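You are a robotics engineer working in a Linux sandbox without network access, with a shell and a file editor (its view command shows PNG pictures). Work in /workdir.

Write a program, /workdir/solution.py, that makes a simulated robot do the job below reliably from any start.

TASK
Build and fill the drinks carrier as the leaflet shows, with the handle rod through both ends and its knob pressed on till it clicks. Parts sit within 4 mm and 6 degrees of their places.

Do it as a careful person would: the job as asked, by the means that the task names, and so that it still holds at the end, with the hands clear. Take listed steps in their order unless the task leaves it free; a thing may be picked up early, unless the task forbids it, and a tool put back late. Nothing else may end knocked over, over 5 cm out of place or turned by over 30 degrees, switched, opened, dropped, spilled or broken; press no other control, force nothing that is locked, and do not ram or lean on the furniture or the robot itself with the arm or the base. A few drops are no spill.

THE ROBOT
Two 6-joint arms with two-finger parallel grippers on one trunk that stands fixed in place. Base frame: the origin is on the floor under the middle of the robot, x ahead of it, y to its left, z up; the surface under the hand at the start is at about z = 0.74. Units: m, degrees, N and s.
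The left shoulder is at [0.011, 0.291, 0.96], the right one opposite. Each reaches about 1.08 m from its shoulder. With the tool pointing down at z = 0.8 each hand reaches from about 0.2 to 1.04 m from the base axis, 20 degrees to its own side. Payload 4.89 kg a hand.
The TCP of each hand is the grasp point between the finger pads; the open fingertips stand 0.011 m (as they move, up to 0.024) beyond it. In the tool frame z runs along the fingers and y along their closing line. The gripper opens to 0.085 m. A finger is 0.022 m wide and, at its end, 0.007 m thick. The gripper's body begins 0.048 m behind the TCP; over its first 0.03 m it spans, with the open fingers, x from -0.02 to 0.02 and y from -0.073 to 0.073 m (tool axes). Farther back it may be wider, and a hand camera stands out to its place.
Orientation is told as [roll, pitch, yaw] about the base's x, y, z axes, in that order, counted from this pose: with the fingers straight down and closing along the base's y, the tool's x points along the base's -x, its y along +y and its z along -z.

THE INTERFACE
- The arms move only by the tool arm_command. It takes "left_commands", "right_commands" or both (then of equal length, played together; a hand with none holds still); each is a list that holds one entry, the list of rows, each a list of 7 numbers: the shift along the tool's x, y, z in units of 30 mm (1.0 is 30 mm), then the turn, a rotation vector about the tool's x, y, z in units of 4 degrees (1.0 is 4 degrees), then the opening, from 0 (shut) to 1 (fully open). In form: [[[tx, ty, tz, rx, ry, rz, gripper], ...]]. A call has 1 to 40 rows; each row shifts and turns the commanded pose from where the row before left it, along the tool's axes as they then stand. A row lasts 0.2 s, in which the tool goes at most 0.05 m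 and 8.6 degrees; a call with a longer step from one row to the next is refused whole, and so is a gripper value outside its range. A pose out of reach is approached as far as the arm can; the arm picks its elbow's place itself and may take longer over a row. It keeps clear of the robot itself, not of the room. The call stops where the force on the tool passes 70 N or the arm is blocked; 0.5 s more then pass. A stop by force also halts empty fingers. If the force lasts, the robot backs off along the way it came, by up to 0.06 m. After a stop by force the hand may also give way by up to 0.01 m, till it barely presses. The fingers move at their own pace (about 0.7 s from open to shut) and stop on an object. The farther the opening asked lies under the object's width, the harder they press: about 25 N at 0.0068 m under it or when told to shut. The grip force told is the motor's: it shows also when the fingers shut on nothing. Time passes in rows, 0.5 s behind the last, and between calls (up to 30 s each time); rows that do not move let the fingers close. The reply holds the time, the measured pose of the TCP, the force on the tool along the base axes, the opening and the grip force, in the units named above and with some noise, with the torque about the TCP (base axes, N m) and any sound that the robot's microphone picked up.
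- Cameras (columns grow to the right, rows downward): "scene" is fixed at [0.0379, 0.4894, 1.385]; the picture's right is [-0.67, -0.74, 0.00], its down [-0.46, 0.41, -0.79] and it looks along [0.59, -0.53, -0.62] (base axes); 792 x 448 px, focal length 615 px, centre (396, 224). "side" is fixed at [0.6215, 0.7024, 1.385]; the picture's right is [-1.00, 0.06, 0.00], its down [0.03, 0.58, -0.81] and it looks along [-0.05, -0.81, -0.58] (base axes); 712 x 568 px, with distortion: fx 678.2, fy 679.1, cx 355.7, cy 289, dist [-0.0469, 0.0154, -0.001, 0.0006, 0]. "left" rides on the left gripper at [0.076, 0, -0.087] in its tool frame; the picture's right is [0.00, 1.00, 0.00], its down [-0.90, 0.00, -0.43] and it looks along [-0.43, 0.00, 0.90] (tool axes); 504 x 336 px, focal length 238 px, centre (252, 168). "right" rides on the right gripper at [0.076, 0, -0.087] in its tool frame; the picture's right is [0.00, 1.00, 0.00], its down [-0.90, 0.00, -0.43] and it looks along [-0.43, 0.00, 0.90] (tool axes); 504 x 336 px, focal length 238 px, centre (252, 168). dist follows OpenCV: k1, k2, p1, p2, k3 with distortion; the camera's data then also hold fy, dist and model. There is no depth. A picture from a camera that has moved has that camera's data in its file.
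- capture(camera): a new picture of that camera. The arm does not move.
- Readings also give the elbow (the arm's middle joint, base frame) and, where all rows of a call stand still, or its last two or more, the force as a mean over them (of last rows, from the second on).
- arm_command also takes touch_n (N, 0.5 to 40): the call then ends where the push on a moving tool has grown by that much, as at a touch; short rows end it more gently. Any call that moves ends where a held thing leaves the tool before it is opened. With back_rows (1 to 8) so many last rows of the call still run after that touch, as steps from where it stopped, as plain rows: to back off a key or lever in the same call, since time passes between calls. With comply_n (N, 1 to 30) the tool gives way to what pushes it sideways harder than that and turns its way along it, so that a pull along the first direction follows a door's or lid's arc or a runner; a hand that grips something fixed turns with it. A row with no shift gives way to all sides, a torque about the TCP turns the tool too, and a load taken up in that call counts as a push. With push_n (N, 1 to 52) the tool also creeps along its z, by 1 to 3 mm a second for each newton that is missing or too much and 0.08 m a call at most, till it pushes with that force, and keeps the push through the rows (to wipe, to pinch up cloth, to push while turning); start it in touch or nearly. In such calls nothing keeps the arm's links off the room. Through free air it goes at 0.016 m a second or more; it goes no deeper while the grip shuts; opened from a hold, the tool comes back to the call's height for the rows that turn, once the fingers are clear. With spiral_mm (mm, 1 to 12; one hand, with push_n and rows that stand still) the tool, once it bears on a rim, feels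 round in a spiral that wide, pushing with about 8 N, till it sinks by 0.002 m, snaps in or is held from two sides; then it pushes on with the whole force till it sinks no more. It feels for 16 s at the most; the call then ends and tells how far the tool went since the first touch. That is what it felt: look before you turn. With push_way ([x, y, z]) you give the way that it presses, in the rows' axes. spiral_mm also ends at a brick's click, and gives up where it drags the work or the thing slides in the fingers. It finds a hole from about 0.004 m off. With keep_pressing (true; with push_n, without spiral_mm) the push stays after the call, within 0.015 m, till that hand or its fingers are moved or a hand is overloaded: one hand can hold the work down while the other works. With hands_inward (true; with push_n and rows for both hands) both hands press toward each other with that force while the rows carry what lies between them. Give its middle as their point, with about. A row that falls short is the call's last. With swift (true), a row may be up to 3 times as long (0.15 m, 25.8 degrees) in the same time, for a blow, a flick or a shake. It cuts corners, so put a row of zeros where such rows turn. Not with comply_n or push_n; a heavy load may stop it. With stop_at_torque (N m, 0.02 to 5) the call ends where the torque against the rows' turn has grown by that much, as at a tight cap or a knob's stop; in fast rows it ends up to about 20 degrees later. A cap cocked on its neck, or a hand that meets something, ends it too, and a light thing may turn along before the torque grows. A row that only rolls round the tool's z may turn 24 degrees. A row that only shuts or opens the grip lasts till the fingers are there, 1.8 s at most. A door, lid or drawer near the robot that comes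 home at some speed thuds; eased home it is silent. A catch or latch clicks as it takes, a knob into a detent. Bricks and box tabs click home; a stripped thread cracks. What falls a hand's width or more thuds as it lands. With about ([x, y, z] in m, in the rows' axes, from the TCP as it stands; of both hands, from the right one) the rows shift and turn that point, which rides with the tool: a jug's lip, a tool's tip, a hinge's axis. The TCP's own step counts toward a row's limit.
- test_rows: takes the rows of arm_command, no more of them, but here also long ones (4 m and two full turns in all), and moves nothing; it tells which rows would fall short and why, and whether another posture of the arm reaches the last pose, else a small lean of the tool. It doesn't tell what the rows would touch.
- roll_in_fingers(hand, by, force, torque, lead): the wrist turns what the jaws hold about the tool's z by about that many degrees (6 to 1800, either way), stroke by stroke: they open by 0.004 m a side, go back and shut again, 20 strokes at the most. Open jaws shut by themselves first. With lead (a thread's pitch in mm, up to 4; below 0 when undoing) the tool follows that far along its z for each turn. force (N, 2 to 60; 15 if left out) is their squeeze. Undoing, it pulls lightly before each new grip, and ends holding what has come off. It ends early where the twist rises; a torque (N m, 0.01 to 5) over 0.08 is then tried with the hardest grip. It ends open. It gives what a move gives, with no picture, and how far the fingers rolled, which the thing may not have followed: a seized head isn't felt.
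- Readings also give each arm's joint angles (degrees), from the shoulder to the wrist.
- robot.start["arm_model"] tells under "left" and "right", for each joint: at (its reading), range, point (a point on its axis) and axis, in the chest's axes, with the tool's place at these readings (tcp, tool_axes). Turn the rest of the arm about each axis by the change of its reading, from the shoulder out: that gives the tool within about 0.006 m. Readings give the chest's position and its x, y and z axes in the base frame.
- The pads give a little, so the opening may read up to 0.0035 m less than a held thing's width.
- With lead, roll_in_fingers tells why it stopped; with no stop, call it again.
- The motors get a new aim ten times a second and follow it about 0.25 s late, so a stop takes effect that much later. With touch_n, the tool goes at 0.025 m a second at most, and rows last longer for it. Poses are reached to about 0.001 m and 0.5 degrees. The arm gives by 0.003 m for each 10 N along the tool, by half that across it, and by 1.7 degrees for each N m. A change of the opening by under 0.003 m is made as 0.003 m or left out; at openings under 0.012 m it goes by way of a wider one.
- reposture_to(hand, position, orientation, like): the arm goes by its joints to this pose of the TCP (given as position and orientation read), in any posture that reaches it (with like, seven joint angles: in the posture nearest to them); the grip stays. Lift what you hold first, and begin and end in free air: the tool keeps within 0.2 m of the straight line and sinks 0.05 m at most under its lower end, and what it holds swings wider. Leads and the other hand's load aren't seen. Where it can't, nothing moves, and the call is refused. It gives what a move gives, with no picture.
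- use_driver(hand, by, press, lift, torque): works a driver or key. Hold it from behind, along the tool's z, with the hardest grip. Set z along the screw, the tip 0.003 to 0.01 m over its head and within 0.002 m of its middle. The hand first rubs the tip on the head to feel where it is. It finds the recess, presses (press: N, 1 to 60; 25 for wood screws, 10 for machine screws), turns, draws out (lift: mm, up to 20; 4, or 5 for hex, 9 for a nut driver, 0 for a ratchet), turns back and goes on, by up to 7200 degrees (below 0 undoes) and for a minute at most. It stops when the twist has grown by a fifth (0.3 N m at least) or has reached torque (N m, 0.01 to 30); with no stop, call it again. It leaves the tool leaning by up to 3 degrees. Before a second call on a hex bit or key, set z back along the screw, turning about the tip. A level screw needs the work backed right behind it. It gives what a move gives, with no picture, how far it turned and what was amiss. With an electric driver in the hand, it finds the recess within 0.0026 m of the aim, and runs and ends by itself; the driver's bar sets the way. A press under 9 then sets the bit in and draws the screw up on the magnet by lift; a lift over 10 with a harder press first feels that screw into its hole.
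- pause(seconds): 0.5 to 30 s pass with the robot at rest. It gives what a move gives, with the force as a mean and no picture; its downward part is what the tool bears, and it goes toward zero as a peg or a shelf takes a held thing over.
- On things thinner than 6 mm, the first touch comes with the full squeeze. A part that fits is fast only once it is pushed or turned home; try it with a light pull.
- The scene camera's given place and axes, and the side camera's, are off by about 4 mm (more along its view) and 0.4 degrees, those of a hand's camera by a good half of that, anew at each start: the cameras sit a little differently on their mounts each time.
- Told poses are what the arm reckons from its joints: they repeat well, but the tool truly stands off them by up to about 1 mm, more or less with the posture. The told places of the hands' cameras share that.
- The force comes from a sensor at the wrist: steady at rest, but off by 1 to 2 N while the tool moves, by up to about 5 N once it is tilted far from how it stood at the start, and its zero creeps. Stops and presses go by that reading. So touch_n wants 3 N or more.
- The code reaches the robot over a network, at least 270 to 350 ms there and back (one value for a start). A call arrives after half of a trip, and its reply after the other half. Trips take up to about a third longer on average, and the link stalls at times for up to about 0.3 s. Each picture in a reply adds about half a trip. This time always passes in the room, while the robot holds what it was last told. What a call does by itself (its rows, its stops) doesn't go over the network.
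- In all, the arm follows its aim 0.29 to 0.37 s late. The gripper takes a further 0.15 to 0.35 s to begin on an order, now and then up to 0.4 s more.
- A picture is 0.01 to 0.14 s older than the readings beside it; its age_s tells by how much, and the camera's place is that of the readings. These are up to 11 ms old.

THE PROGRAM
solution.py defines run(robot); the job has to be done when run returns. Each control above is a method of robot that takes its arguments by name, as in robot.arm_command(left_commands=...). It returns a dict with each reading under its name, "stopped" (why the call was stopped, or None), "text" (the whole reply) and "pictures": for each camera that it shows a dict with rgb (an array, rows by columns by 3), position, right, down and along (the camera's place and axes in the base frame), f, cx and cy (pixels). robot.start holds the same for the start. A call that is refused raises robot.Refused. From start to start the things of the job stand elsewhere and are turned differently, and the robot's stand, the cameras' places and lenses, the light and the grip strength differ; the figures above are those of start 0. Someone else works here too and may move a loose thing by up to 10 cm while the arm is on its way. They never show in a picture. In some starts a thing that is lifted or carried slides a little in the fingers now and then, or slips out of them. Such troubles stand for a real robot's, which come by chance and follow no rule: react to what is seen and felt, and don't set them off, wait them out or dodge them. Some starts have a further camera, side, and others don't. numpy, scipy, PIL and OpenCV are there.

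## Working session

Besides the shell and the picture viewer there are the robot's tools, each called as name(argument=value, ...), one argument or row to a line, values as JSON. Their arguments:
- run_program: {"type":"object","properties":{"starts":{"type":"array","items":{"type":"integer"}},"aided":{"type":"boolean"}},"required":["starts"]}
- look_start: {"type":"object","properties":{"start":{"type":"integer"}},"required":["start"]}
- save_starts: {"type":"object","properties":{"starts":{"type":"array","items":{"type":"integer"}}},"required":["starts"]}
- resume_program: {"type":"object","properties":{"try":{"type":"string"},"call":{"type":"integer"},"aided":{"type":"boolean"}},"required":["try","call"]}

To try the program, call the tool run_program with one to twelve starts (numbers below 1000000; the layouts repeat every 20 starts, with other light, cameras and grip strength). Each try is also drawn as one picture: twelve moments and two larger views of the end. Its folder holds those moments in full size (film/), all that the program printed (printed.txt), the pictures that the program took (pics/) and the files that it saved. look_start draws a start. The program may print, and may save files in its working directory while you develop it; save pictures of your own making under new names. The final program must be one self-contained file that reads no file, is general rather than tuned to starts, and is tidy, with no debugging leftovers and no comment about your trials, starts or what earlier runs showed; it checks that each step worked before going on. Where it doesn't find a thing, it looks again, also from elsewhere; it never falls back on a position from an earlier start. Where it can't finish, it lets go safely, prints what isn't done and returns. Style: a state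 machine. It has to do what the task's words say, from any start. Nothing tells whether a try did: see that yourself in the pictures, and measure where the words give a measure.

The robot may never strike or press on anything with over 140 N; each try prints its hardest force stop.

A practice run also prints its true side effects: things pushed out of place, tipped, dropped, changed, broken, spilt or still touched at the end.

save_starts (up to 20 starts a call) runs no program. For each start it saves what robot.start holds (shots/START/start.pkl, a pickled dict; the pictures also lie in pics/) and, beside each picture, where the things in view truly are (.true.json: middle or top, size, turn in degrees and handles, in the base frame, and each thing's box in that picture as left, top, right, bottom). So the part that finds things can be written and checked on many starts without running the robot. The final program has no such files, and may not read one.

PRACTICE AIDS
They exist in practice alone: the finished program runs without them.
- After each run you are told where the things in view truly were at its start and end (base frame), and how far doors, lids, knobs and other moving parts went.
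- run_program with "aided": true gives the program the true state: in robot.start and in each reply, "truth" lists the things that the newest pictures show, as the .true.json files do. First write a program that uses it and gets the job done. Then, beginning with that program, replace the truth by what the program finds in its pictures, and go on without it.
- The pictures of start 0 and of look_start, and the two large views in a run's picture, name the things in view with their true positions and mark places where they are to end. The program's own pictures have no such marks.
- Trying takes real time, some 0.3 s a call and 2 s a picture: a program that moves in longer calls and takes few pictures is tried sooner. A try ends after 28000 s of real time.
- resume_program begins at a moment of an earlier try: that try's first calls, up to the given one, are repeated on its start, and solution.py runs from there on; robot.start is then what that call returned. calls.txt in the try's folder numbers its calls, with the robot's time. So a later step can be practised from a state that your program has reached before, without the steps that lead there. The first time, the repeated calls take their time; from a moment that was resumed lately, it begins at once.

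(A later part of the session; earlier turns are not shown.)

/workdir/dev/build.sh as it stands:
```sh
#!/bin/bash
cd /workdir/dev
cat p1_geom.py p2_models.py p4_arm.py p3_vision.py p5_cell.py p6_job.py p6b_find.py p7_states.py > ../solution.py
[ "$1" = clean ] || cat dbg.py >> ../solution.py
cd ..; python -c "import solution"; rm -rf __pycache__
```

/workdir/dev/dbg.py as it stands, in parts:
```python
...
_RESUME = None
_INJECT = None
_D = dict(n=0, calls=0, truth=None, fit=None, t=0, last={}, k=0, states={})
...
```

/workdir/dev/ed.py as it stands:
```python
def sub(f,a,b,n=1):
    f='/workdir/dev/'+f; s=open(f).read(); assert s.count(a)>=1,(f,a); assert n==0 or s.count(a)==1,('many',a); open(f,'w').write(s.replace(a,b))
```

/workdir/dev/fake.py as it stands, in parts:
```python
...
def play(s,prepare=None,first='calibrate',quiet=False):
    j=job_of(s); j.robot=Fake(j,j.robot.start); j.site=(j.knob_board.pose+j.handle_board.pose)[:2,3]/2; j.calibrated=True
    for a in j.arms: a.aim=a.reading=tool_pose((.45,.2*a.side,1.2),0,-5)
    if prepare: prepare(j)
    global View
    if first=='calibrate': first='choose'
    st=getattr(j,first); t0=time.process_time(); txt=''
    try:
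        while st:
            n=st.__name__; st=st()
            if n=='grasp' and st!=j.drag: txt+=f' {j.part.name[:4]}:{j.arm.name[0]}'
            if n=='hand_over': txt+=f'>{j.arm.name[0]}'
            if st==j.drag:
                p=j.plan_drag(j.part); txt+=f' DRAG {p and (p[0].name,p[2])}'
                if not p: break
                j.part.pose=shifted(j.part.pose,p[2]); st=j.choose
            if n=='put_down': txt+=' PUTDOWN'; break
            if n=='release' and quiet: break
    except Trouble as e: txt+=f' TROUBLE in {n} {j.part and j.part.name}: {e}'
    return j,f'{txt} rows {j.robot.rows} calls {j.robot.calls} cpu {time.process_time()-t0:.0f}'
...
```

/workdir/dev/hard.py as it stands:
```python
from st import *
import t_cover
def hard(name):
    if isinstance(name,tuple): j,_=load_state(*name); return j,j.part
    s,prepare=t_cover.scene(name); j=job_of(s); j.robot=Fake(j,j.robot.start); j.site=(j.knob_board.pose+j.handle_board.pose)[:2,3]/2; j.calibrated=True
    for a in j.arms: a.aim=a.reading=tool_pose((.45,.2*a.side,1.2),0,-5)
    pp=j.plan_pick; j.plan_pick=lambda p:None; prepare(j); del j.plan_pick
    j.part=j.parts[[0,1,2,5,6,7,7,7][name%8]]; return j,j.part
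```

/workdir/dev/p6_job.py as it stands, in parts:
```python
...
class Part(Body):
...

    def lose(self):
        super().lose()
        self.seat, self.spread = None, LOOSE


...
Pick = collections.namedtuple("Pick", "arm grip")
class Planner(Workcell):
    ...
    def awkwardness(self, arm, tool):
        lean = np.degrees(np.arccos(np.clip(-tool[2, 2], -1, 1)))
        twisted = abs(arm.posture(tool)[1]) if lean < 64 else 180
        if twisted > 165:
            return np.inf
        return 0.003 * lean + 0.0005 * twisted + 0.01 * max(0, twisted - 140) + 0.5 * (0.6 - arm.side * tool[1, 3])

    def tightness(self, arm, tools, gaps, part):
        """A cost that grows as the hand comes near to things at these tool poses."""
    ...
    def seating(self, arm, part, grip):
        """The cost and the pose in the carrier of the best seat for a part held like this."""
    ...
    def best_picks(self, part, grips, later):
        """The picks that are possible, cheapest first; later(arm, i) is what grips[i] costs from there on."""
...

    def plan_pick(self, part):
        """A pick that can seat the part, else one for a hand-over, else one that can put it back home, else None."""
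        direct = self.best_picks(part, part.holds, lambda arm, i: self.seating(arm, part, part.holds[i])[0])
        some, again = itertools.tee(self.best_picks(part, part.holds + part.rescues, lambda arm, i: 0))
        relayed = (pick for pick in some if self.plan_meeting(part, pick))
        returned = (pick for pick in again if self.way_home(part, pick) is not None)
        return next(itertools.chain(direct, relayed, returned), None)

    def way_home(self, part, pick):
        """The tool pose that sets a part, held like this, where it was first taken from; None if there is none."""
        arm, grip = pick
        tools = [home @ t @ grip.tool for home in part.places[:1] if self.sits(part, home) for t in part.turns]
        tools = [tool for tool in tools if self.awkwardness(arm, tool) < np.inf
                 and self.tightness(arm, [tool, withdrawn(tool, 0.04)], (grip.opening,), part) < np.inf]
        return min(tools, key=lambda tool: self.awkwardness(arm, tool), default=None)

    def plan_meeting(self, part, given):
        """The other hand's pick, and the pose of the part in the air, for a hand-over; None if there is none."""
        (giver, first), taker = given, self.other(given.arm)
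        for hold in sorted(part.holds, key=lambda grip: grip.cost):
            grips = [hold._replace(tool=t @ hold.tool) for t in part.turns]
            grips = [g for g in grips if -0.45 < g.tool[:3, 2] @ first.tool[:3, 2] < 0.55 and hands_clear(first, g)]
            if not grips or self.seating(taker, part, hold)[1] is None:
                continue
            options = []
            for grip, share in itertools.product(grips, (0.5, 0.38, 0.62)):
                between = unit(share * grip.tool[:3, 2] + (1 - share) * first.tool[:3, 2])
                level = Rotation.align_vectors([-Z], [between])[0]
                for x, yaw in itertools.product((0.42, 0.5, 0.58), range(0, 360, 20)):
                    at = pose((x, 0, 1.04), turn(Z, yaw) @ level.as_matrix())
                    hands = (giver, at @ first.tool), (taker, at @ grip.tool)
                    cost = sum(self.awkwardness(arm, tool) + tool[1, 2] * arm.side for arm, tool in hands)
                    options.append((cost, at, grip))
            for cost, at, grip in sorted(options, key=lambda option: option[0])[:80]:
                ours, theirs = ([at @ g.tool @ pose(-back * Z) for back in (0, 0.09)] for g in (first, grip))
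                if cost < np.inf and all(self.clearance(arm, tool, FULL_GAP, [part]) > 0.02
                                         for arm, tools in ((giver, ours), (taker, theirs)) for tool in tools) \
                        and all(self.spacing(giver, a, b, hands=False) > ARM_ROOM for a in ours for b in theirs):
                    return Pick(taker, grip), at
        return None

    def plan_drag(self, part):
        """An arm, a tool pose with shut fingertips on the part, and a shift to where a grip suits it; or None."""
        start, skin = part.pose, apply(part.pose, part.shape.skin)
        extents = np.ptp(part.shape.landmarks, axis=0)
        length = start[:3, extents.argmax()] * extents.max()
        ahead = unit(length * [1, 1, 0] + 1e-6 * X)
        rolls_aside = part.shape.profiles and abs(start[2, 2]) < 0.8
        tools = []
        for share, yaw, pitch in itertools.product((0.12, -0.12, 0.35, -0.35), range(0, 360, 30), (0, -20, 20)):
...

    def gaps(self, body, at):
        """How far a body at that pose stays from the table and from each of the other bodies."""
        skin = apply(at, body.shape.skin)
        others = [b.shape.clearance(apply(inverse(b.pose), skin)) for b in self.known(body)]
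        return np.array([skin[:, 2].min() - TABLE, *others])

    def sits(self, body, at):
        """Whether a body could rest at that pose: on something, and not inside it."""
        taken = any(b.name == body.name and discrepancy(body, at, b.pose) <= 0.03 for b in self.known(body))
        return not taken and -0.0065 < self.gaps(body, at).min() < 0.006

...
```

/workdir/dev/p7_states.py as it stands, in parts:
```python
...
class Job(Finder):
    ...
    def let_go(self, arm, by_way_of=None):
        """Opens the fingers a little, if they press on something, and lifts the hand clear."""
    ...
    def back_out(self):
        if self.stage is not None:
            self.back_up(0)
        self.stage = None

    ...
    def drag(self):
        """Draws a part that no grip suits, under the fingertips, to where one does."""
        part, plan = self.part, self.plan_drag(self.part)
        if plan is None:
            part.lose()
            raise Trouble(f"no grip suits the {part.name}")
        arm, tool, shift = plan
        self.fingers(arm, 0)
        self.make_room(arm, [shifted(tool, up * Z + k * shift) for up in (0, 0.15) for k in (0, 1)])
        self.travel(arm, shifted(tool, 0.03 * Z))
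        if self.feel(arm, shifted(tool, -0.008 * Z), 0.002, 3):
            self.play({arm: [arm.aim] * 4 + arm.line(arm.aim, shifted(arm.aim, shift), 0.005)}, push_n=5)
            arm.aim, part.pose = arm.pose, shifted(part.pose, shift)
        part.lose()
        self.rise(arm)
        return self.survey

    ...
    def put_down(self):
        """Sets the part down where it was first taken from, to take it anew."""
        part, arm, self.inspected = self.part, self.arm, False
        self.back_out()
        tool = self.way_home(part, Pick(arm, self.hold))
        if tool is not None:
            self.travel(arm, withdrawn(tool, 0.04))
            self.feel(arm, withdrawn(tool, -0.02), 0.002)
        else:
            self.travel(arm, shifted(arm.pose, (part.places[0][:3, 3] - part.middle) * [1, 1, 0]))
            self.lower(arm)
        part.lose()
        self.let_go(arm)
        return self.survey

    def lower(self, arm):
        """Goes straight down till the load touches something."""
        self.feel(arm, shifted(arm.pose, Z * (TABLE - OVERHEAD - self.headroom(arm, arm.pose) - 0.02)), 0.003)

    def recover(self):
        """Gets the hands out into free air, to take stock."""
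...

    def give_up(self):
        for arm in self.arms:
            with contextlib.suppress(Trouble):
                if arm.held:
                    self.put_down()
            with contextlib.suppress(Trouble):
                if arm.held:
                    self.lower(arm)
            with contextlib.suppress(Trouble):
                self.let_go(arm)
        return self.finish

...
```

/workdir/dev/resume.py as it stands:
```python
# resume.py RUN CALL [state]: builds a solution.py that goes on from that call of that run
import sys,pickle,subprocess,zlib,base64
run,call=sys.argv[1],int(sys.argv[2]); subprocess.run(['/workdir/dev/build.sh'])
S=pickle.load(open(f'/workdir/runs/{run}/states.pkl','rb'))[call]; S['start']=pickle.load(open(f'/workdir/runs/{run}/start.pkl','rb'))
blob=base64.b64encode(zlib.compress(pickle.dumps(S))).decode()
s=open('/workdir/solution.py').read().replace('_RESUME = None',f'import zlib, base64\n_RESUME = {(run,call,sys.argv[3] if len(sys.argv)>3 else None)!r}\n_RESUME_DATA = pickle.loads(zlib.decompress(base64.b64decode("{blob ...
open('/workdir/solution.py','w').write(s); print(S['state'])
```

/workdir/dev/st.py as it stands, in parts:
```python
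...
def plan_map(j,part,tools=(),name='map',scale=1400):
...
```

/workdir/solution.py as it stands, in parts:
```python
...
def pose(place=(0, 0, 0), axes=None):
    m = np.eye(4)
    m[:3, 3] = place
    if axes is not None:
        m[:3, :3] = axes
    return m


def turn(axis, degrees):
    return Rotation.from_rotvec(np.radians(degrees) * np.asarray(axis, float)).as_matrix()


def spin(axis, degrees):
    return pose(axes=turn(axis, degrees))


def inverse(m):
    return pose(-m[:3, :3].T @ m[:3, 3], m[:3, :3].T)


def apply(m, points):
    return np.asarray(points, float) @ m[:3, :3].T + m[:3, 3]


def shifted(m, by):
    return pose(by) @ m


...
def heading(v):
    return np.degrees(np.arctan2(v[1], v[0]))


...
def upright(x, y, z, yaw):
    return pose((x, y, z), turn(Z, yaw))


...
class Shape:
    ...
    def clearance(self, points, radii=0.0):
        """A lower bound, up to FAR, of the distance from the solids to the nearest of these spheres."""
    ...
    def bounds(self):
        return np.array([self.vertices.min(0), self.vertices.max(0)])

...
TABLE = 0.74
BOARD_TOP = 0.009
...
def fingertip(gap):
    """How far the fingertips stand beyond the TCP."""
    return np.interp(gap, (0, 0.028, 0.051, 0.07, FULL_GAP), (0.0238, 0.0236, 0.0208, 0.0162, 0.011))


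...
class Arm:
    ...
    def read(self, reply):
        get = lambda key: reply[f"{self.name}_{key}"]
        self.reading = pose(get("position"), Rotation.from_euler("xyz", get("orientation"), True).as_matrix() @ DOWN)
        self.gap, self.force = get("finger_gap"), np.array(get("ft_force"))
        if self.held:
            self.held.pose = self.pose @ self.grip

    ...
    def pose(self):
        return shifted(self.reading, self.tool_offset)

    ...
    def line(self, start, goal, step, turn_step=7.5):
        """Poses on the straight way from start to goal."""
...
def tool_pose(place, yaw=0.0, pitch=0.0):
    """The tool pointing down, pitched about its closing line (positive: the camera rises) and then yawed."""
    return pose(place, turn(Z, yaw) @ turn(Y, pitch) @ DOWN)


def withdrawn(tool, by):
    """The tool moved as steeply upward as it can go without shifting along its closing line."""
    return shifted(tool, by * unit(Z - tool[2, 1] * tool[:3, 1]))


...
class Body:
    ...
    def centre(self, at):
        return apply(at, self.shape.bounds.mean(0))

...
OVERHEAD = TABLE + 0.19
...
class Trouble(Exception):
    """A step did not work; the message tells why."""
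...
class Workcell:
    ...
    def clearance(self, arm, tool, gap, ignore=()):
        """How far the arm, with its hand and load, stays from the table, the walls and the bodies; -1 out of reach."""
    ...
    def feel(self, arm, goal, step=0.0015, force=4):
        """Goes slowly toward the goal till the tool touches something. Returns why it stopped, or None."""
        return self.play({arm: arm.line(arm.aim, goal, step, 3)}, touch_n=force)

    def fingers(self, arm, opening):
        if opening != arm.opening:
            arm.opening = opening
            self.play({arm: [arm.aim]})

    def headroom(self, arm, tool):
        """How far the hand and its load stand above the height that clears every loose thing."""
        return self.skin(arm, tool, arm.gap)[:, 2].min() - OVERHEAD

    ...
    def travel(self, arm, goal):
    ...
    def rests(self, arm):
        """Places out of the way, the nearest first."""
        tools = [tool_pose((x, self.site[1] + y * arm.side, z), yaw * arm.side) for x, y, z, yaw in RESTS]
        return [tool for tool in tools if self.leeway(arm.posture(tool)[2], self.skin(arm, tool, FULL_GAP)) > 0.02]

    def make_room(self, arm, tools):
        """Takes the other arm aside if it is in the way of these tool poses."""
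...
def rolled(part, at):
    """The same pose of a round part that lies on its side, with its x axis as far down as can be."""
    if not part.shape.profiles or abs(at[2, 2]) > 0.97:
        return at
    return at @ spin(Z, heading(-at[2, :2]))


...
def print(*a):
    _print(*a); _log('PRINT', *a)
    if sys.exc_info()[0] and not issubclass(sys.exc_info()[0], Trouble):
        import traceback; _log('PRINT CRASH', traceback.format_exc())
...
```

View /workdir/tmp/map.png

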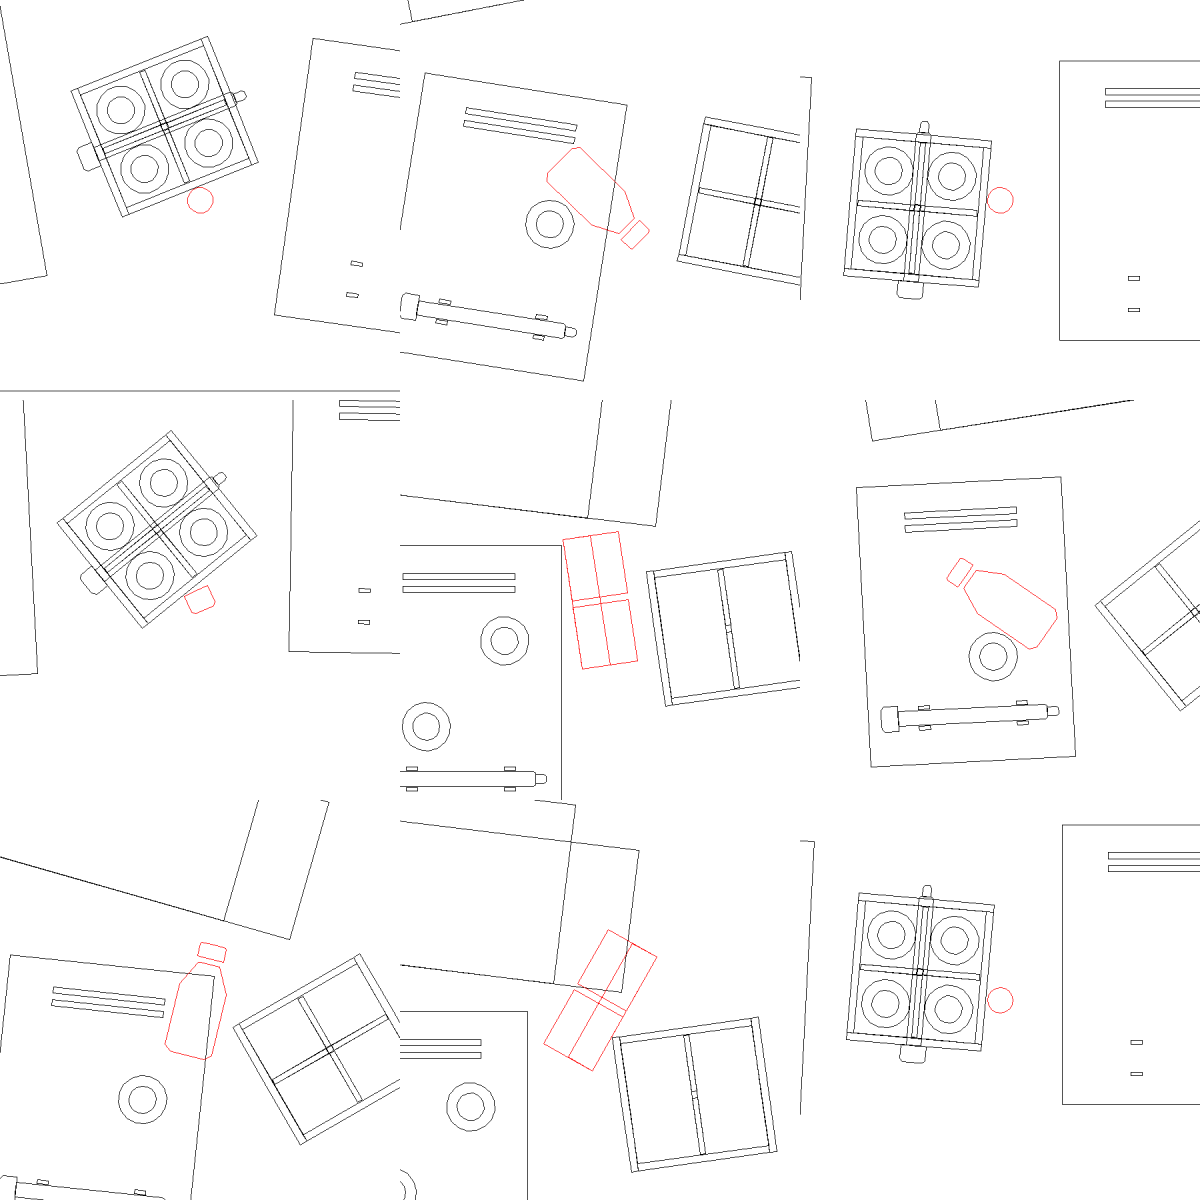

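```bash
cd /workdir/runs; for f in $(grep -l "DRAG" */log.txt); do echo "== $f"; grep -A7 "DRAG" $f | grep "DRAG\|truth\|push_n\|feel\|PRINT" | cut -c1-150 | head -12; done
```

```text
== 017_start101/log.txt
[267 676s] DRAG zobo bottle  cpu 172
[270 695s]       truth zobo bottle [0.584, 0.142, 0.765] yaw -88.0 tilt 90
[270 695s]   feel left off [-0.2 -0.5 -8.3] [ 0.3  0.2 -0.3] stopped
[271 698s]       truth zobo bottle [0.545, 0.149, 0.765] yaw -88.0 tilt 90
[447 1127s] DRAG kunu bottle  cpu 279
[450 1150s]   feel right off [ 0.2 -0.8 -7.2] [-0.4  0.2  0.1] stopped
[451 1153s]       truth kunu bottle [0.438, -0.032, 0.765] yaw -154.0 tilt 90
== 017_start104/log.txt
[76 207s] DRAG short divider  cpu 70
[79 228s]   feel right off [-1.2 -0.  -8.2] [ 0.1 -0.2 -0.1] stopped
[80 231s]       truth short divider [0.638, -0.165, 0.779] yaw -87.0 tilt 0
== 019_start105/log.txt
[76 207s] DRAG short divider  cpu 56
[76 207s] PRINT drag: no grip suits the short divider
[106 302s] DRAG short divider  cpu 90
[106 302s] PRINT drag: no grip suits the short divider
[136 393s] DRAG short divider  cpu 121
[136 393s] PRINT drag: no grip suits the short divider
[166 485s] DRAG short divider  cpu 153
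[166 485s] PRINT drag: no grip suits the short divider
[196 576s] DRAG short divider  cpu 184
[199 594s]   feel right off [ -0.6   0.  -11.2] [ 0.   0.1 -0.3] stopped
[200 598s]       truth short divider [0.443, -0.089, 0.774] yaw -99.0 tilt 94
[231 692s] DRAG short divider  cpu 220
== 022_start133/log.txt
[577 1410s] DRAG end knob  cpu 325
[580 1431s]   feel right off [-2.9  0.6 -7. ] [0.1 0.3 0.3] stopped
[612 1521s] DRAG end knob  cpu 356
[615 1543s]   feel right off [-2.8  0.4 -7.6] [-0.1 -0.1 -0. ] stopped
[647 1631s] DRAG end knob  cpu 389
[650 1655s]   feel right off [-3.1  0.6 -7.1] [ 0.1 -0.2 -0.1] stopped
[651 1658s]       truth end knob [0.511, -0.036, 0.751] yaw 66.0 tilt 180
[682 1748s] DRAG end knob  cpu 427
[685 1770s]   feel right off [-2.7 -0.6 -7.5] [-0.  -0.  -0.1] stopped
[686 1774s]       truth end knob [0.513, -0.036, 0.751] yaw 69.0 tilt 180
[717 1860s] DRAG end knob  cpu 459
[720 1881s]   feel right off [-3.3  0.4 -7.3] [ 0.  -0.1 -0.2] stopped
== 022_start134/log.txt
[114 287s] DRAG long divider  cpu 76
[114 287s] PRINT drag: no grip suits the long divider
== 023_start134/log.txt
[155 419s] DRAG long divider  cpu 124
[155 419s] PRINT drag: no grip suits the long divider
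[188 548s] DRAG long divider  cpu 169
[188 548s] PRINT drag: no grip suits the long divider
[218 651s] DRAG long divider  cpu 215
[218 651s] PRINT drag: no grip suits the long divider
[247 742s] DRAG long divider  cpu 256
[247 742s] PRINT drag: no grip suits the long divider
[276 832s] DRAG long divider  cpu 294
[276 832s] PRINT drag: no grip suits the long divider
[305 928s] DRAG long divider  cpu 338
[305 928s] PRINT drag: no grip suits the long divider
```

```bash
cd /workdir/runs; for r in 023_start104 023_start137 023_start134 023_start111; do echo == $r; grep "truth.*divider\|GRASP.*divider\|slipped.*\|HAND_OVER" $r/log.txt | cut -c1-120 | head -24; done
```

```text
== 023_start104
[37 95s] GRASP short divider  cpu 33
[46 117s]       truth short divider [0.635, -0.133, 0.819] yaw -87.0 tilt 0
[48 122s]       truth short divider [0.722, -0.211, 0.748] yaw 123.0 tilt 86
[48 122s] PRINT carry: the short divider slipped out of the fingers
[78 216s] GRASP short divider  cpu 73
[86 242s]       truth short divider [0.725, -0.208, 0.788] yaw 123.0 tilt 86
[86 242s] HAND_OVER short divider  cpu 79
[87 250s]       truth short divider [0.58, 0.001, 1.04] yaw 20.0 tilt 32
[101 283s]       truth short divider [0.569, 0.091, 0.962] yaw 112.0 tilt 1
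[111 312s]       truth short divider [0.57, 0.092, 0.833] yaw 112.0 tilt 0
[117 322s]       truth short divider [0.57, 0.093, 0.835] yaw 112.0 tilt 0
[123 329s]       truth short divider [0.568, 0.091, 0.833] yaw 112.0 tilt 1
[130 344s]       truth short divider [0.569, 0.091, 0.778] yaw 112.0 tilt 0
[140 362s] GRASP long divider  cpu 91
[147 379s]       truth long divider [0.648, 0.361, 0.819] yaw -91.0 tilt 0
[149 383s]       truth long divider [0.65, 0.376, 0.779] yaw -91.0 tilt 0
[149 383s] PRINT carry: the long divider slipped out of the fingers
[181 474s] GRASP long divider  cpu 126
[190 496s]       truth long divider [0.648, 0.376, 0.819] yaw -91.0 tilt 1
[191 504s]       truth long divider [0.566, 0.092, 0.963] yaw 42.0 tilt 1
[199 518s]       truth long divider [0.568, 0.091, 0.962] yaw 42.0 tilt 0
[202 527s]       truth long divider [0.569, 0.091, 0.851] yaw 42.0 tilt 0
[211 541s]       truth long divider [0.569, 0.091, 0.848] yaw 22.0 tilt 0
[215 553s]       truth long divider [0.569, 0.091, 0.778] yaw 23.0 tilt 0
== 023_start137
[37 91s] GRASP short divider  cpu 31
[46 113s]       truth short divider [0.569, -0.172, 0.798] yaw -98.0 tilt 0
[47 117s]       truth short divider [0.558, -0.118, 0.779] yaw -97.0 tilt 0
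[47 117s] PRINT carry: the short divider slipped out of the fingers
[78 214s] GRASP short divider  cpu 69
[87 236s]       truth short divider [0.558, -0.118, 0.819] yaw -96.0 tilt 0
[89 244s]       truth short divider [0.529, 0.091, 0.963] yaw -101.0 tilt 0
[98 261s]       truth short divider [0.528, 0.089, 0.963] yaw -101.0 tilt 0
[101 271s]       truth short divider [0.529, 0.09, 0.834] yaw -101.0 tilt 1
[107 282s]       truth short divider [0.529, 0.087, 0.833] yaw -101.0 tilt 0
[111 287s]       truth short divider [0.529, 0.089, 0.832] yaw -101.0 tilt 1
[123 307s]       truth short divider [0.528, 0.09, 0.778] yaw -101.0 tilt 0
[133 327s] GRASP long divider  cpu 85
[142 347s]       truth long divider [0.611, 0.345, 0.819] yaw -98.0 tilt 0
[144 357s]       truth long divider [0.58, 0.227, 0.759] yaw -7.0 tilt 112
[144 357s] PRINT carry: the long divider slipped out of the fingers
[145 359s]       truth long divider [0.579, 0.222, 0.749] yaw -11.0 tilt 101
[175 452s] GRASP long divider  cpu 123
[184 476s]       truth long divider [0.578, 0.215, 0.788] yaw -10.0 tilt 101
[184 476s] HAND_OVER long divider  cpu 124
[185 481s]       truth long divider [0.42, 0.0, 1.041] yaw 26.0 tilt 52
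[197 502s]       truth long divider [0.42, 0.0, 1.039] yaw 26.0 tilt 53
[201 514s]       truth long divider [0.529, 0.09, 0.962] yaw 9.0 tilt 0
[213 537s]       truth long divider [0.528, 0.09, 0.852] yaw 9.0 tilt 0
== 023_start134
[36 89s] GRASP short divider  cpu 30
[46 113s] PRINT grasp: the short divider slipped out of the fingers
[77 210s] GRASP short divider  cpu 73
[86 232s]       truth short divider [0.595, -0.169, 0.819] yaw -105.0 tilt 0
[88 241s]       truth short divider [0.484, 0.132, 0.964] yaw 175.0 tilt 0
[93 251s]       truth short divider [0.485, 0.132, 0.963] yaw 175.0 tilt 2
[95 260s]       truth short divider [0.483, 0.132, 0.834] yaw 175.0 tilt 2
[98 263s]       truth short divider [0.484, 0.132, 0.834] yaw 175.0 tilt 0
[103 275s]       truth short divider [0.484, 0.132, 0.778] yaw 175.0 tilt 0
[113 296s] GRASP long divider  cpu 84
[122 317s]       truth long divider [0.595, 0.361, 0.819] yaw -90.0 tilt 0
[125 327s]       truth long divider [0.602, 0.209, 0.756] yaw -42.0 tilt 116
[125 327s] PRINT carry: the long divider slipped out of the fingers
[155 419s] GRASP long divider  cpu 123
[188 548s] GRASP long divider  cpu 168
[218 651s] GRASP long divider  cpu 214
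[247 742s] GRASP long divider  cpu 255
[276 832s] GRASP long divider  cpu 293
[305 928s] GRASP long divider  cpu 337
[334 1022s] GRASP long divider  cpu 379
[364 1120s] GRASP long divider  cpu 421
[393 1210s] GRASP long divider  cpu 460
== 023_start111
[37 97s] GRASP short divider  cpu 33
[45 118s]       truth short divider [0.595, -0.14, 0.819] yaw -90.0 tilt 0
[46 122s]       truth short divider [0.522, 0.123, 0.962] yaw -51.0 tilt 0
[52 139s]       truth short divider [0.523, 0.123, 0.833] yaw -51.0 tilt 0
[60 156s]       truth short divider [0.523, 0.123, 0.778] yaw -51.0 tilt 0
[70 177s] GRASP long divider  cpu 46
[80 198s]       truth long divider [0.591, 0.364, 0.779] yaw -91.0 tilt 0
[89 224s]       truth long divider [0.52, 0.118, 0.941] yaw 59.0 tilt 1
[97 238s]       truth long divider [0.522, 0.123, 0.963] yaw 59.0 tilt 0
[106 250s]       truth long divider [0.523, 0.121, 0.963] yaw 59.0 tilt 1
[108 258s]       truth long divider [0.523, 0.123, 0.853] yaw 59.0 tilt 1
[117 270s]       truth long divider [0.523, 0.122, 0.847] yaw 40.0 tilt 0
[121 282s]       truth long divider [0.523, 0.122, 0.778] yaw 39.0 tilt 0
[181 403s] PRINT carry: the zobo bottle slipped out of the fingers
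[220 513s] HAND_OVER zobo bottle  cpu 111
[436 997s] PRINT grasp: the end knob slipped out of the fingers
```

```bash
cd /workdir/dev; mkdir -p ../tmp/pre_bfs; cp p*.py ../tmp/pre_bfs/; python - <<'EOF'
from ed import sub
s=open('p6_job.py').read()
a=s.index('    def plan_pick(self, part):'); b=s.index('    def plan_meeting(')
s=s[:a]+'''    def plan_pick(self, part):
        """A pick that can seat the part, else one for a hand-over, else one that can put it elsewhere, else None."""
        direct = self.best_picks(part, part.holds, lambda arm, i: self.seating(arm, part, part.holds[i])[0])
        some, again = itertools.tee(self.best_picks(part, part.holds + part.rescues, lambda arm, i: 0))
        relayed = (pick for pick in some if self.plan_meeting(part, pick))
        moved = (pick for pick in again if self.way_down(part, pick) is not None)
        return next(itertools.chain(direct, relayed, moved), None)

    def free_spots(self, part):
        """Poses in which a part can rest on the bare table, well away from everything."""
        for x, y, rest, yaw in itertools.product((0, 0.14, 0.28), (-0.46, -0.23, 0, 0.46), part.rests, (0, 90, 180, 270)):
            axes = turn(Z, yaw) @ rest
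            at = pose(np.append(self.site + (x, y), 0) - axes @ part.shape.bounds.mean(0), axes)
            at[2, 3] = TABLE - (part.shape.vertices @ axes[2]).min()
            if self.gaps(part, at)[1:].min() > 0.045:
                yield at

    def way_down(self, part, pick):
        """The tool pose that sets a part, held like this, where it first was, else on a free spot; or None."""
        arm, grip = pick
        for places in [home for home in part.places[:1] if self.sits(part, home)], self.free_spots(part):
            tools = [at @ t @ grip.tool for at in places for t in part.turns]
            for cost, k in sorted((self.awkwardness(arm, tool), k) for k, tool in enumerate(tools)):
                ends = [tools[k], withdrawn(tools[k], 0.04), withdrawn(tools[k], 0.2)]
                if cost < np.inf and self.tightness(arm, ends, (grip.opening,), part) < np.inf:
                    return tools[k]
        return None

'''+s[b:]
a=s.index('    def plan_drag(self, part):'); b=s.index('    def gaps(')
s=s[:a]+'''    def slides(self, part, length):
        """Ways, the shortest first, on which a part can slide and turn among the things; each is a list of motions."""
        frame, start = upright(*part.middle, heading(length)), shifted(part.pose, 0.003 * Z)
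        rolls_aside = part.shape.profiles and abs(start[2, 2]) < 0.8
        least = min(-0.0015, self.gaps(part, start).min() - 0.001)
        steps = sorted(itertools.product((0, 1, -1), repeat=3), key=np.count_nonzero)
        queue, seen, offered = collections.deque([((0, 0, 0), [])]), {(0, 0, 0)}, {(0, 0, 0)}
        while queue:
            last, way = queue.popleft()
            for cell in (cell for step in steps if (cell := tuple(np.add(last, step))) not in seen):
                seen.add(cell)
                along, aside, yaw = np.multiply(cell, (0.008, 0.008, 7))
                motion = frame @ upright(along, aside, 0, yaw) @ inverse(frame)
                x, y = apply(motion, part.middle)[:2] - self.site
                allowed = abs(aside) < 0.3 * abs(along) and yaw == 0 if rolls_aside else abs(yaw) < 50
                if allowed and -0.15 < x < 0.45 and abs(y) < 0.55 and self.gaps(part, motion @ start).min() > least:
                    queue.append((cell, way + [motion]))
                    if way and (region := tuple(np.fix(np.divide(cell, 3)))) not in offered:
                        offered.add(region)
                        yield way + [motion]

    def plan_drag(self, part):
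        """An arm, and the way of its shut fingertips, on the part, to where a grip suits it; or None."""
        start, skin = part.pose, apply(part.pose, part.shape.skin)
        extents = np.ptp(part.shape.landmarks, axis=0)
        length = start[:3, extents.argmax()] * extents.max()
        tools = []
        for share, yaw, pitch in itertools.product((0.12, -0.12, 0.35, -0.35), range(0, 360, 30), (0, -20, 20)):
            spot = part.middle + share * length
            under = skin[np.linalg.norm((skin - spot)[:, :2], axis=1) < 0.012]
            spot[2] = under[:, 2].max(initial=spot[2]) + 0.0002 * abs(pitch)
            tool = tool_pose(spot, yaw, pitch) @ pose(-fingertip(0) * Z)
            tools += [(self.awkwardness(arm, tool) + abs(share) + 0.01 * abs(pitch), arm, tool) for arm in self.arms]
        tools = [(arm, tool) for cost, arm, tool in sorted(tools, key=lambda t: t[0]) if cost < np.inf
                 and self.tightness(arm, [shifted(tool, up * Z) for up in (0, 0.03, 0.08, 0.15)], (0,), part) < np.inf]
        for way in itertools.islice(self.slides(part, length), 200):
            try:
                part.pose = way[-1] @ start
                suited = self.plan_pick(part)
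                part.pose = way[-2] @ start
                suited = suited and self.plan_pick(part)
            finally:
                part.pose = start
            for arm, tool in tools if suited else ():
                if all(self.clearance(arm, motion @ tool, 0, [part]) > 0.002 for motion in way[::-1]):
                    return arm, tool, way
        return None

'''+s[b:]
open('p6_job.py','w').write(s)
sub('p7_states.py','''        arm, tool, shift = plan
        self.fingers(arm, 0)
        self.make_room(arm, [shifted(tool, up * Z + k * shift) for up in (0, 0.15) for k in (0, 1)])
        self.travel(arm, shifted(tool, 0.03 * Z))
        if self.feel(arm, shifted(tool, -0.008 * Z), 0.002, 3):
            self.play({arm: [arm.aim] * 4 + arm.line(arm.aim, shifted(arm.aim, shift), 0.005)}, push_n=5)
            arm.aim, part.pose = arm.pose, shifted(part.pose, shift)
''','''        arm, tool, way = plan
        self.fingers(arm, 0)
        self.make_room(arm, [shifted(at, up * Z) for up in (0, 0.15) for at in (tool, way[-1] @ tool)])
        self.travel(arm, shifted(tool, 0.03 * Z))
        if self.feel(arm, shifted(tool, -0.02 * Z), 0.002, 3):
            self.play({arm: [arm.aim] * 4 + [motion @ arm.aim for motion in way]}, push_n=5)
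            arm.aim, part.pose = arm.pose, way[-1] @ part.pose
''')
sub('p7_states.py','''        """Sets the part down where it was first taken from, to take it anew."""
        part, arm, self.inspected = self.part, self.arm, False
        self.back_out()
        tool = self.way_home(part, Pick(arm, self.hold))
        if tool is not None:
            self.travel(arm, withdrawn(tool, 0.04))
            self.feel(arm, withdrawn(tool, -0.02), 0.002)
        else:
            self.travel(arm, shifted(arm.pose, (part.places[0][:3, 3] - part.middle) * [1, 1, 0]))
            self.lower(arm)
        part.lose()
''','''        """Sets the part down, to take it anew."""
        part, arm, self.inspected = self.part, self.arm, False
        self.back_out()
        tool = self.way_down(part, Pick(arm, self.hold))
        if tool is None:
            raise Trouble(f"there is no place to put the {part.name}")
        self.travel(arm, withdrawn(tool, 0.04))
        self.feel(arm, withdrawn(tool, -0.02), 0.002)
        part.lose()
''')
sub('p7_states.py','''    def lower(self, arm):
        """Goes straight down till the load touches something."""
        self.feel(arm, shifted(arm.pose, Z * (TABLE - OVERHEAD - self.headroom(arm, arm.pose) - 0.02)), 0.003)

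''','')
sub('p7_states.py','''    def give_up(self):
        for arm in self.arms:
''','''    def give_up(self):
        """Puts down what is held, if need be straight below the hand."""
        for arm in self.arms:
''')
sub('p7_states.py','''                    self.lower(arm)
''','''                    height = OVERHEAD - TABLE + self.headroom(arm, arm.pose)
                    self.feel(arm, shifted(arm.pose, -(height + 0.02) * Z), 0.003)
''')
sub('fake.py','''txt+=f' DRAG {p and (p[0].name,p[2])}\'''','''txt+=f' DRAG {p and (p[0].name,len(p[2]),np.round((p[2][-1]@p[1]-p[1])[:2,3],3),round(heading(p[2][-1][:3,0])))}\'''')
sub('fake.py','''j.part.pose=shifted(j.part.pose,p[2]); st=j.choose''','''j.part.pose=p[2][-1]@j.part.pose; st=j.choose''')
sub('fake.py','''            if n=='put_down': txt+=' PUTDOWN'; break''','''            if n=='put_down':
                txt+=f' PUTDOWN {np.round(j.part.middle,2)}'; p=j.part; p.pose=rolled(p,shifted(p.last,.02*Z)); st=j.choose
                if txt.count('PUTDOWN')>2: break''')
EOF
./build.sh clean; awk 'length>120' ../solution.py
cat > t_x.py <<'EOF'
from hard import *
for name in [[('023_start134',155),7,18,23,31,78],[57,58,74,81,94,29]][int(sys.argv[1])]:
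    j0,part=hard(name)
    import fake; fake.job_of=lambda s:j0
    j,txt=play(0,None,'choose',True); print(name,part.name,txt,flush=True)
EOF
./par.sh t_x.py
```

```text
        for x, y, rest, yaw in itertools.product((0, 0.14, 0.28), (-0.46, -0.23, 0, 0.46), part.rests, (0, 90, 180, 270)):
('023_start134', 155) long divider  DRAG None rows 19 calls 2 cpu 109
7 end knob  end :r>r PUTDOWN [ 0.57 -0.55  0.73] end :r>r PUTDOWN [ 0.57 -0.55  0.73] end :r>r PUTDOWN [ 0.57 -0.55  0.73] rows 554 calls 42 cpu 379
18 zobo bottle  DRAG ('left', 6, array([-0.034, -0.034]), 0) zobo:l>r rows 323 calls 34 cpu 16
23 end knob  end :r>r PUTDOWN [ 0.88 -0.55  0.73] end :r>l rows 557 calls 51 cpu 21
29 end knob  end :r>r PUTDOWN [ 0.57 -0.55  0.73] end :r>r PUTDOWN [ 0.57 -0.55  0.73] end :r>r PUTDOWN [ 0.57 -0.55  0.73] rows 571 calls 42 cpu 423
31 end knob  end :l>l TROUBLE in put_down end knob: there is no clear way for the left arm rows 97 calls 9 cpu 7
57 long divider  DRAG ('left', 3, array([-0.   , -0.006]), -21) long:l>r rows 430 calls 35 cpu 15
58 zobo bottle  DRAG ('left', 3, array([0.014, 0.02 ]), 0) zobo:l>r rows 319 calls 33 cpu 19
74 zobo bottle  DRAG ('left', 3, array([ 0.023, -0.006]), 0) zobo:l>r rows 333 calls 34 cpu 16
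78 end knob  end :l>l TROUBLE in put_down end knob: there is no clear way for the left arm rows 84 calls 8 cpu 24
81 long divider  DRAG ('left', 3, array([0.004, 0.005]), -21) long:l>r rows 428 calls 35 cpu 15
94 end knob  end :r>r PUTDOWN [ 0.88 -0.55  0.73] end :r>l rows 559 calls 51 cpu 28
```

```bash
cd /workdir/dev; python - <<'EOF'
from ed import sub
s=open('p6_job.py').read()
a=s.index('    def free_spots(self, part):'); b=s.index('    def plan_meeting(')
s=s[:a]+'''    def ways_down(self, part, pick):
        """The tool poses that set a part, held like this, where it first was or else in the middle of a board."""
        (arm, grip), middles = pick, []
        for board, rest, yaw in itertools.product((self.handle_board, self.knob_board), part.rests, (0, 90, 180, 270)):
            place = -rest @ part.shape.bounds.mean(0)
            place[2] = BOARD_TOP - (part.shape.vertices @ rest[2]).min()
            middles.append(board.pose @ spin(Z, yaw) @ pose(place, rest))
        for places in part.places[:1], middles:
            tools = [at @ t @ grip.tool for at in places if self.sits(part, at) for t in part.turns]
            for cost, k in sorted((self.awkwardness(arm, tool), k) for k, tool in enumerate(tools)):
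                ends = [withdrawn(tools[k], by) for by in (0, 0.04)]
                if cost < np.inf and self.tightness(arm, ends, (grip.opening,), part) < np.inf:
                    yield tools[k]

'''+s[b:]
s=s.replace("moved = (pick for pick in again if self.way_down(part, pick) is not None)","moved = (pick for pick in again for _ in self.ways_down(part, pick))")
open('p6_job.py','w').write(s)
sub('p7_states.py','''        tool = self.way_down(part, Pick(arm, self.hold))
        if tool is None:
            raise Trouble(f"there is no place to put the {part.name}")
        self.travel(arm, withdrawn(tool, 0.04))
        self.feel(arm, withdrawn(tool, -0.02), 0.002)
        part.lose()
        self.let_go(arm)
        return self.survey
''','''        for tool in self.ways_down(part, Pick(arm, self.hold)):
            with contextlib.suppress(Blocked):
                self.travel(arm, withdrawn(tool, 0.04))
                self.feel(arm, withdrawn(tool, -0.02), 0.002)
                part.lose()
                self.let_go(arm)
                return self.survey
        raise Trouble(f"there is no place to put the {part.name}")
''')
EOF
./build.sh clean; awk 'length>120' ../solution.py
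cat > t_x.py <<'EOF'
from hard import *
for name in [[7,23,31],[78,94,29]][int(sys.argv[1])]:
    j0,part=hard(name)
    import fake; fake.job_of=lambda s:j0
    j,txt=play(0,None,'choose',True); print(name,part.name,txt,flush=True)
EOF
./par.sh t_x.py
cat > t_y.py <<'EOF'
from hard import *
j,part=hard(('023_start134',155)); start=part.pose; length=start[:3,0]*.14
t0=time.time()
for n,way in enumerate(itertools.islice(j.slides(part,length),200)):
    part.pose=way[-1]@start; p=j.plan_pick(part); part.pose=start
    if p or n%10==0: print(n,len(way),np.round((way[-1]@start-start)[:2,3],3),round(heading(way[-1][:3,0])),bool(p),f'{time.time()-t0:.0f}')
EOF
OMP_NUM_THREADS=1 python t_y.py | head -60
```

```text
7 end knob  end :r>r PUTDOWN [ 0.41 -0.34  0.74] end :l>r rows 561 calls 52 cpu 111
23 end knob  end :r>r PUTDOWN [ 0.6  -0.34  0.74] end :r>l rows 518 calls 51 cpu 20
29 end knob  end :r>r PUTDOWN [ 0.41 -0.34  0.74] end :l>r rows 524 calls 51 cpu 143
31 end knob  end :l>l PUTDOWN [0.54 0.26 0.74] end :l>r rows 550 calls 52 cpu 13
78 end knob  end :l>l PUTDOWN [0.49 0.36 0.74] end :l>r rows 574 calls 51 cpu 34
94 end knob  end :r>r PUTDOWN [ 0.6  -0.34  0.74] end :r>l rows 519 calls 51 cpu 28
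0 3 [-0.001  0.011] 21 False 1
10 6 [-0.008  0.039] 42 False 6
20 6 [-0.02  0.05] 42 False 12
30 9 [-0.038  0.066] 49 False 18
40 10 [ 0.006 -0.102] -42 False 23
50 12 [-0.088  0.046] 42 False 28
60 12 [ 0.061 -0.076] 21 False 33
70 13 [ 0.03  -0.123] 21 False 39
80 15 [-0.106  0.062] 49 False 44
90 15 [ 0.063 -0.11 ] 21 False 50
100 15 [ 0.042 -0.134] 42 False 54
110 16 [ 0.026 -0.151] 42 False 59
120 18 [ 0.076 -0.132] -21 False 65
130 18 [ 0.081 -0.126] 42 False 69
140 18 [ 0.028 -0.185] -14 False 73
150 19 [ 0.022 -0.18 ] 42 False 78
160 21 [ 0.094 -0.148] 7 False 82
170 21 [ 0.104 -0.136] -42 False 87
180 21 [ 0.062 -0.183] -42 False 91
190 21 [ 0.141 -0.082] 42 False 95
```

```bash
cd /workdir/dev; python - <<'EOF'
from ed import sub
sub('p6_job.py','''        (arm, grip), middles = pick, []
        for board, rest, yaw in itertools.product((self.handle_board, self.knob_board), part.rests, (0, 90, 180, 270)):
            place = -rest @ part.shape.bounds.mean(0)
            place[2] = BOARD_TOP - (part.shape.vertices @ rest[2]).min()
            middles.append(board.pose @ spin(Z, yaw) @ pose(place, rest))
''','''        arm, grip = pick
        middles = [part.laid(apply(board.pose, BOARD_TOP * Z), turn(Z, yaw) @ rest) for yaw in (0, 90, 180, 270)
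                   for board in (self.handle_board, self.knob_board) for rest in part.rests]
''')
sub('p6_job.py','''    def lose(self):
        super().lose()
''','''    def laid(self, spot, axes):
        """Its pose when it lies on a spot, tipped from these axes into the nearest of its rests."""
        up = axes @ max((rest[2] for rest in self.rests), key=lambda up: up @ axes[2])
        axes = Rotation.align_vectors([Z], [up])[0].as_matrix() @ axes
        middle = axes @ self.shape.bounds.mean(0)
        return pose(spot - np.append(middle[:2], (self.shape.vertices @ axes[2]).min()), axes)

    def lose(self):
        super().lose()
''')
sub('p6_job.py','''        for way in itertools.islice(self.slides(part, length), 200):
            try:
                part.pose = way[-1] @ start
                suited = self.plan_pick(part)
                part.pose = way[-2] @ start
                suited = suited and self.plan_pick(part)
            finally:
                part.pose = start
            for arm, tool in tools if suited else ():
''','''
        def suits(at):
            flat = part.laid(np.append(part.centre(at)[:2], TABLE), at[:3, :3])
            try:
                part.pose = flat if self.gaps(part, flat).min() > -0.001 else at
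                return self.plan_pick(part)
            finally:
                part.pose = start

        for way in itertools.islice(self.slides(part, length), 200):
            for arm, tool in tools if all(suits(motion @ start) for motion in way[-2:]) else ():
''')
EOF
./build.sh clean; awk 'length>120' ../solution.py
cat > t_y.py <<'EOF'
from hard import *
j,part=hard(('023_start134',155)); t0=time.time(); start=part.pose
p=j.plan_drag(part); print(time.time()-t0)
arm,tool,way=p; print(arm.name,tool)
for m in way: print(np.round((m@start-start)[:2,3],3),round(heading(m[:3,0])),np.round(1000*j.gaps(part,m@shifted(start,.003*Z))[1:5]))
part.pose=way[-1]@start; plan_map(j,part,[(tool,0),(way[-1]@tool,0)])
EOF
OMP_NUM_THREADS=1 python t_y.py | head -60
```

```text
20.505128383636475
left [[-0.866  0.5    0.     0.589]
 [ 0.5    0.866  0.     0.22 ]
 [ 0.     0.    -1.     0.788]
 [ 0.     0.     0.     1.   ]]
[ 0.006 -0.005] -7 [60.  5.  3.  3.]
[ 0.012 -0.011] -14 [60. 11.  1.  3.]
[ 0.018 -0.016] -21 [60. 15. -1.  2.]
[ 0.019 -0.027] -28 [60. 16.  2.  4.]
[ 0.019 -0.039] -35 [60. 17.  6. 11.]
[ 0.02 -0.05] -42 [60. 22. 11. 18.]
```

```bash
cd /workdir/dev; python resume.py 023_start134 155; rm -f ../log.txt; sed -i "s/^_INJECT = None/_INJECT = None; Job.align = Job.give_up/" ../solution.py; grep -n "^_INJECT" ../solution.py; sed -n 150,158p ../runs/023_start134/calls.txt
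```

```text
grasp
2099:_INJECT = None; Job.align = Job.give_up
150 410.1 s test_rows
151 413.9 s arm_command
152 414.3 s capture
153 415.0 s test_rows
154 418.8 s arm_command
155 419.1 s capture
156 426.6 s arm_command
157 432.9 s arm_command
158 433.3 s capture
```

resume_program(
  try="023_start134",
  call=155,
  aided=true,
)

```text
start 134: the program ran to its end; ended at 631 s after 68 calls; force stops 0; side effects: none; picture: runs/024_start134/film.png
truly, at the start (base frame, m): drinks carrier middle [0.485, 0.132, 0.824], turned -95.0 degrees; short divider middle [0.596, -0.169, 0.779], turned -105.0 degrees; long divider middle [0.595, 0.36, 0.779], turned -90.0 degrees; zobo bottle middle [0.478, 0.431, 0.81], turned 113.0 degrees; zobo bottle middle [0.533, 0.353, 0.81], turned 77.0 degrees; kunu bottle middle [0.478, -0.118, 0.81], turned -50.0 degrees; kunu bottle middle [0.494, -0.22, 0.81], turned 78.0 degrees; handle rod middle [0.384, 0.361, 0.771], turned 0.0 degrees; end knob middle [0.399, -0.085, 0.771], turned -15.0 degrees; handle board middle [0.485, 0.36, 0.754], turned -90.0 degrees; knob board middle [0.49, -0.141, 0.753], turned -105.0 degrees; carrier leaflet middle [0.764, 0.298, 0.873], turned -94.0 degrees
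truly, at the end (base frame, m): drinks carrier middle [0.479, 0.127, 0.824], turned -95.0 degrees; short divider middle [0.479, 0.127, 0.778], turned 175.0 degrees; long divider middle [0.485, 0.13, 0.838], turned 105.0 degrees; zobo bottle middle [0.478, 0.431, 0.81], turned 113.0 degrees; zobo bottle middle [0.533, 0.353, 0.81], turned 77.0 degrees; kunu bottle middle [0.478, -0.118, 0.81], turned -50.0 degrees; kunu bottle middle [0.494, -0.22, 0.81], turned 78.0 degrees; handle rod middle [0.384, 0.361, 0.771], turned 0.0 degrees; end knob middle [0.399, -0.085, 0.771], turned -15.0 degrees; handle board middle [0.485, 0.36, 0.754], turned -90.0 degrees; knob board middle [0.49, -0.141, 0.753], turned -105.0 degrees
Not done: long divider not built in; zobo bottle not built in; zobo bottle not built in; kunu bottle not built in; kunu bottle not built in; handle rod not built in; end knob not built in.
```

```bash
cd /workdir/runs; cut -c1-190 024_start134/log.txt
```

```text
[0 0s]       truth zobo bottle [0.533, 0.353, 0.81] yaw 77.0 tilt 0
[0 0s]       truth kunu bottle [0.494, -0.22, 0.81] yaw 78.0 tilt 0
[155 0s] GRASP long divider  cpu 1
[155 0s] DRAG long divider  cpu 1
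[155 0s]   plan left grasp [ 65.  -16.7   0. ] [ -0.    0.    0.  -76.7] room 3.3
[155 0s]   plan left grasp [ 65.  -19.1   0. ] [-19.5  -4.6   0.  -76.7] room 2.9
[155 0s]   plan left grasp [ 65.  -19.1   0. ] [-19.9  -2.2   0.  -83.7] room 2.9
[158 455s]       truth long divider [0.602, 0.209, 0.755] yaw -42.0 tilt 114
[158 455s]   move left {'touch_n': 3} F [0.4, 0.5, 0.4] gap 0.0 stopped in row 19 (left hand): the force on the tool changed by as much as was asked
[158 455s]   feel left off [ -0.1  -0.2 -18.4] [ 0.   0.  -0.2] stopped
[159 458s]       truth long divider [0.602, 0.208, 0.751] yaw -47.0 tilt 101
[159 458s]       truth carrier leaflet [0.769, 0.298, 0.873] yaw -93.0 tilt 0
[160 462s] SURVEY long divider  cpu 22
[169 477s] SEEK long divider  cpu 23
[178 500s]   cand#0 long divider v[0, 1, 2, 3, 4, 5, 6] 0.80/1206 moved [-0. -0.  0.] [0. 0. 0.] err [-0.6 -1.  -0.4] tilt 101.3/101
[184 525s]   cand#1 long divider v[7, 8, 4, 5, 6] 0.83/938 moved [ 0. -0.  0.] [0. 0. 0.] err [-0.5 -1.2  0.5] tilt 101.3/101
[184 525s]   cand#2 long divider v[7, 8, 4, 5, 6] 0.46/330 moved [-0. -0.  0.] [0. 0. 0.] err [  4.2 164.7  27.8] tilt 0.1/101
[184 525s] FETCH long divider  cpu 48
[184 525s]   plan left grasp [-35.  -16.7   0. ] [  9.5  -6.6   0.  -47.2] room 4.3
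[190 546s]   fit#3 long divider v[9, 10] 0.78/388 moved [-0.2 -0.1 -3.8] [ 0.1  0.3 -0.1] err [-0.7 -1.3  0.8] tilt 101.1/101
[190 546s] GRASP long divider  cpu 50
[190 546s]   plan left grasp [-35.  -16.7   0. ] [  9.5  -6.3   0.  -47.3] room 4.3
[193 554s]   fit#4 long divider v[11, 9, 10] 0.79/509 moved [ 0.7  0.3 -4.5] [-0.  -0.1  0.1] err [ 0.  -1.   0.3] tilt 101.2/101
[197 563s]   feel left off [ 0.2 -0.3  0.1] [-0.2  0.1 -0.1] 
[199 568s]       truth drinks carrier [0.479, 0.127, 0.824] yaw -95.0 tilt 0
[199 568s]       truth short divider [0.479, 0.127, 0.778] yaw 175.0 tilt 0
[199 568s]       truth long divider [0.597, 0.203, 0.791] yaw -47.0 tilt 101
[199 568s] CARRY long divider left cpu 52
[199 568s] HAND_OVER long divider  cpu 52
[200 573s]       truth long divider [0.58, -0.001, 1.038] yaw -6.0 tilt 49
[202 573s]   fit#5 long divider v[12, 13] 0.82/236 moved [-0.2  0.2  4.3] [ 0.  -0.3 -0.1] err [ 0.1 -1.6 -0.6] tilt 48.2/49
[203 576s]       truth long divider [0.579, 0.002, 1.041] yaw -6.0 tilt 49
[207 581s]   fit#6 long divider v[14, 15] 0.84/292 moved [-0.4  0.1 -0.1] [ 0.1  0.1 -0.1] err [ 0.6 -1.4  0.3] tilt 48.3/49
[211 592s]   feel right off [-0.6  0.1  0.2] [0.1 0.2 0.1] 
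[213 595s]       truth long divider [0.579, 0.001, 1.039] yaw -6.0 tilt 48
[214 598s] CARRY long divider right cpu 53
[216 608s]       truth long divider [0.485, 0.131, 0.962] yaw 105.0 tilt 0
[216 608s] ALIGN long divider 0 cpu 53
[216 608s] PUT_DOWN long divider  cpu 53
[218 618s]       truth long divider [0.486, 0.131, 0.843] yaw 105.0 tilt 0
[219 620s]       truth long divider [0.486, 0.13, 0.838] yaw 105.0 tilt 0
[219 620s]   move right {'touch_n': 4} F [0.7, 0.8, 1.3] gap 0.006 stopped in row 4 (right hand): the force on the tool changed by as much as was asked
[219 620s]   feel right off [ 31.1  -0.1 -82.5] [0. 0. 0.] stopped
[220 622s]       truth long divider [0.485, 0.13, 0.838] yaw 105.0 tilt 2
[221 624s] FINISH long divider  cpu 53
[223 631s] PRINT Not done: long divider not built in; zobo bottle not built in; zobo bottle not built in; kunu bottle not built in; kunu bottle not built in; handle rod not built in; end kno
```

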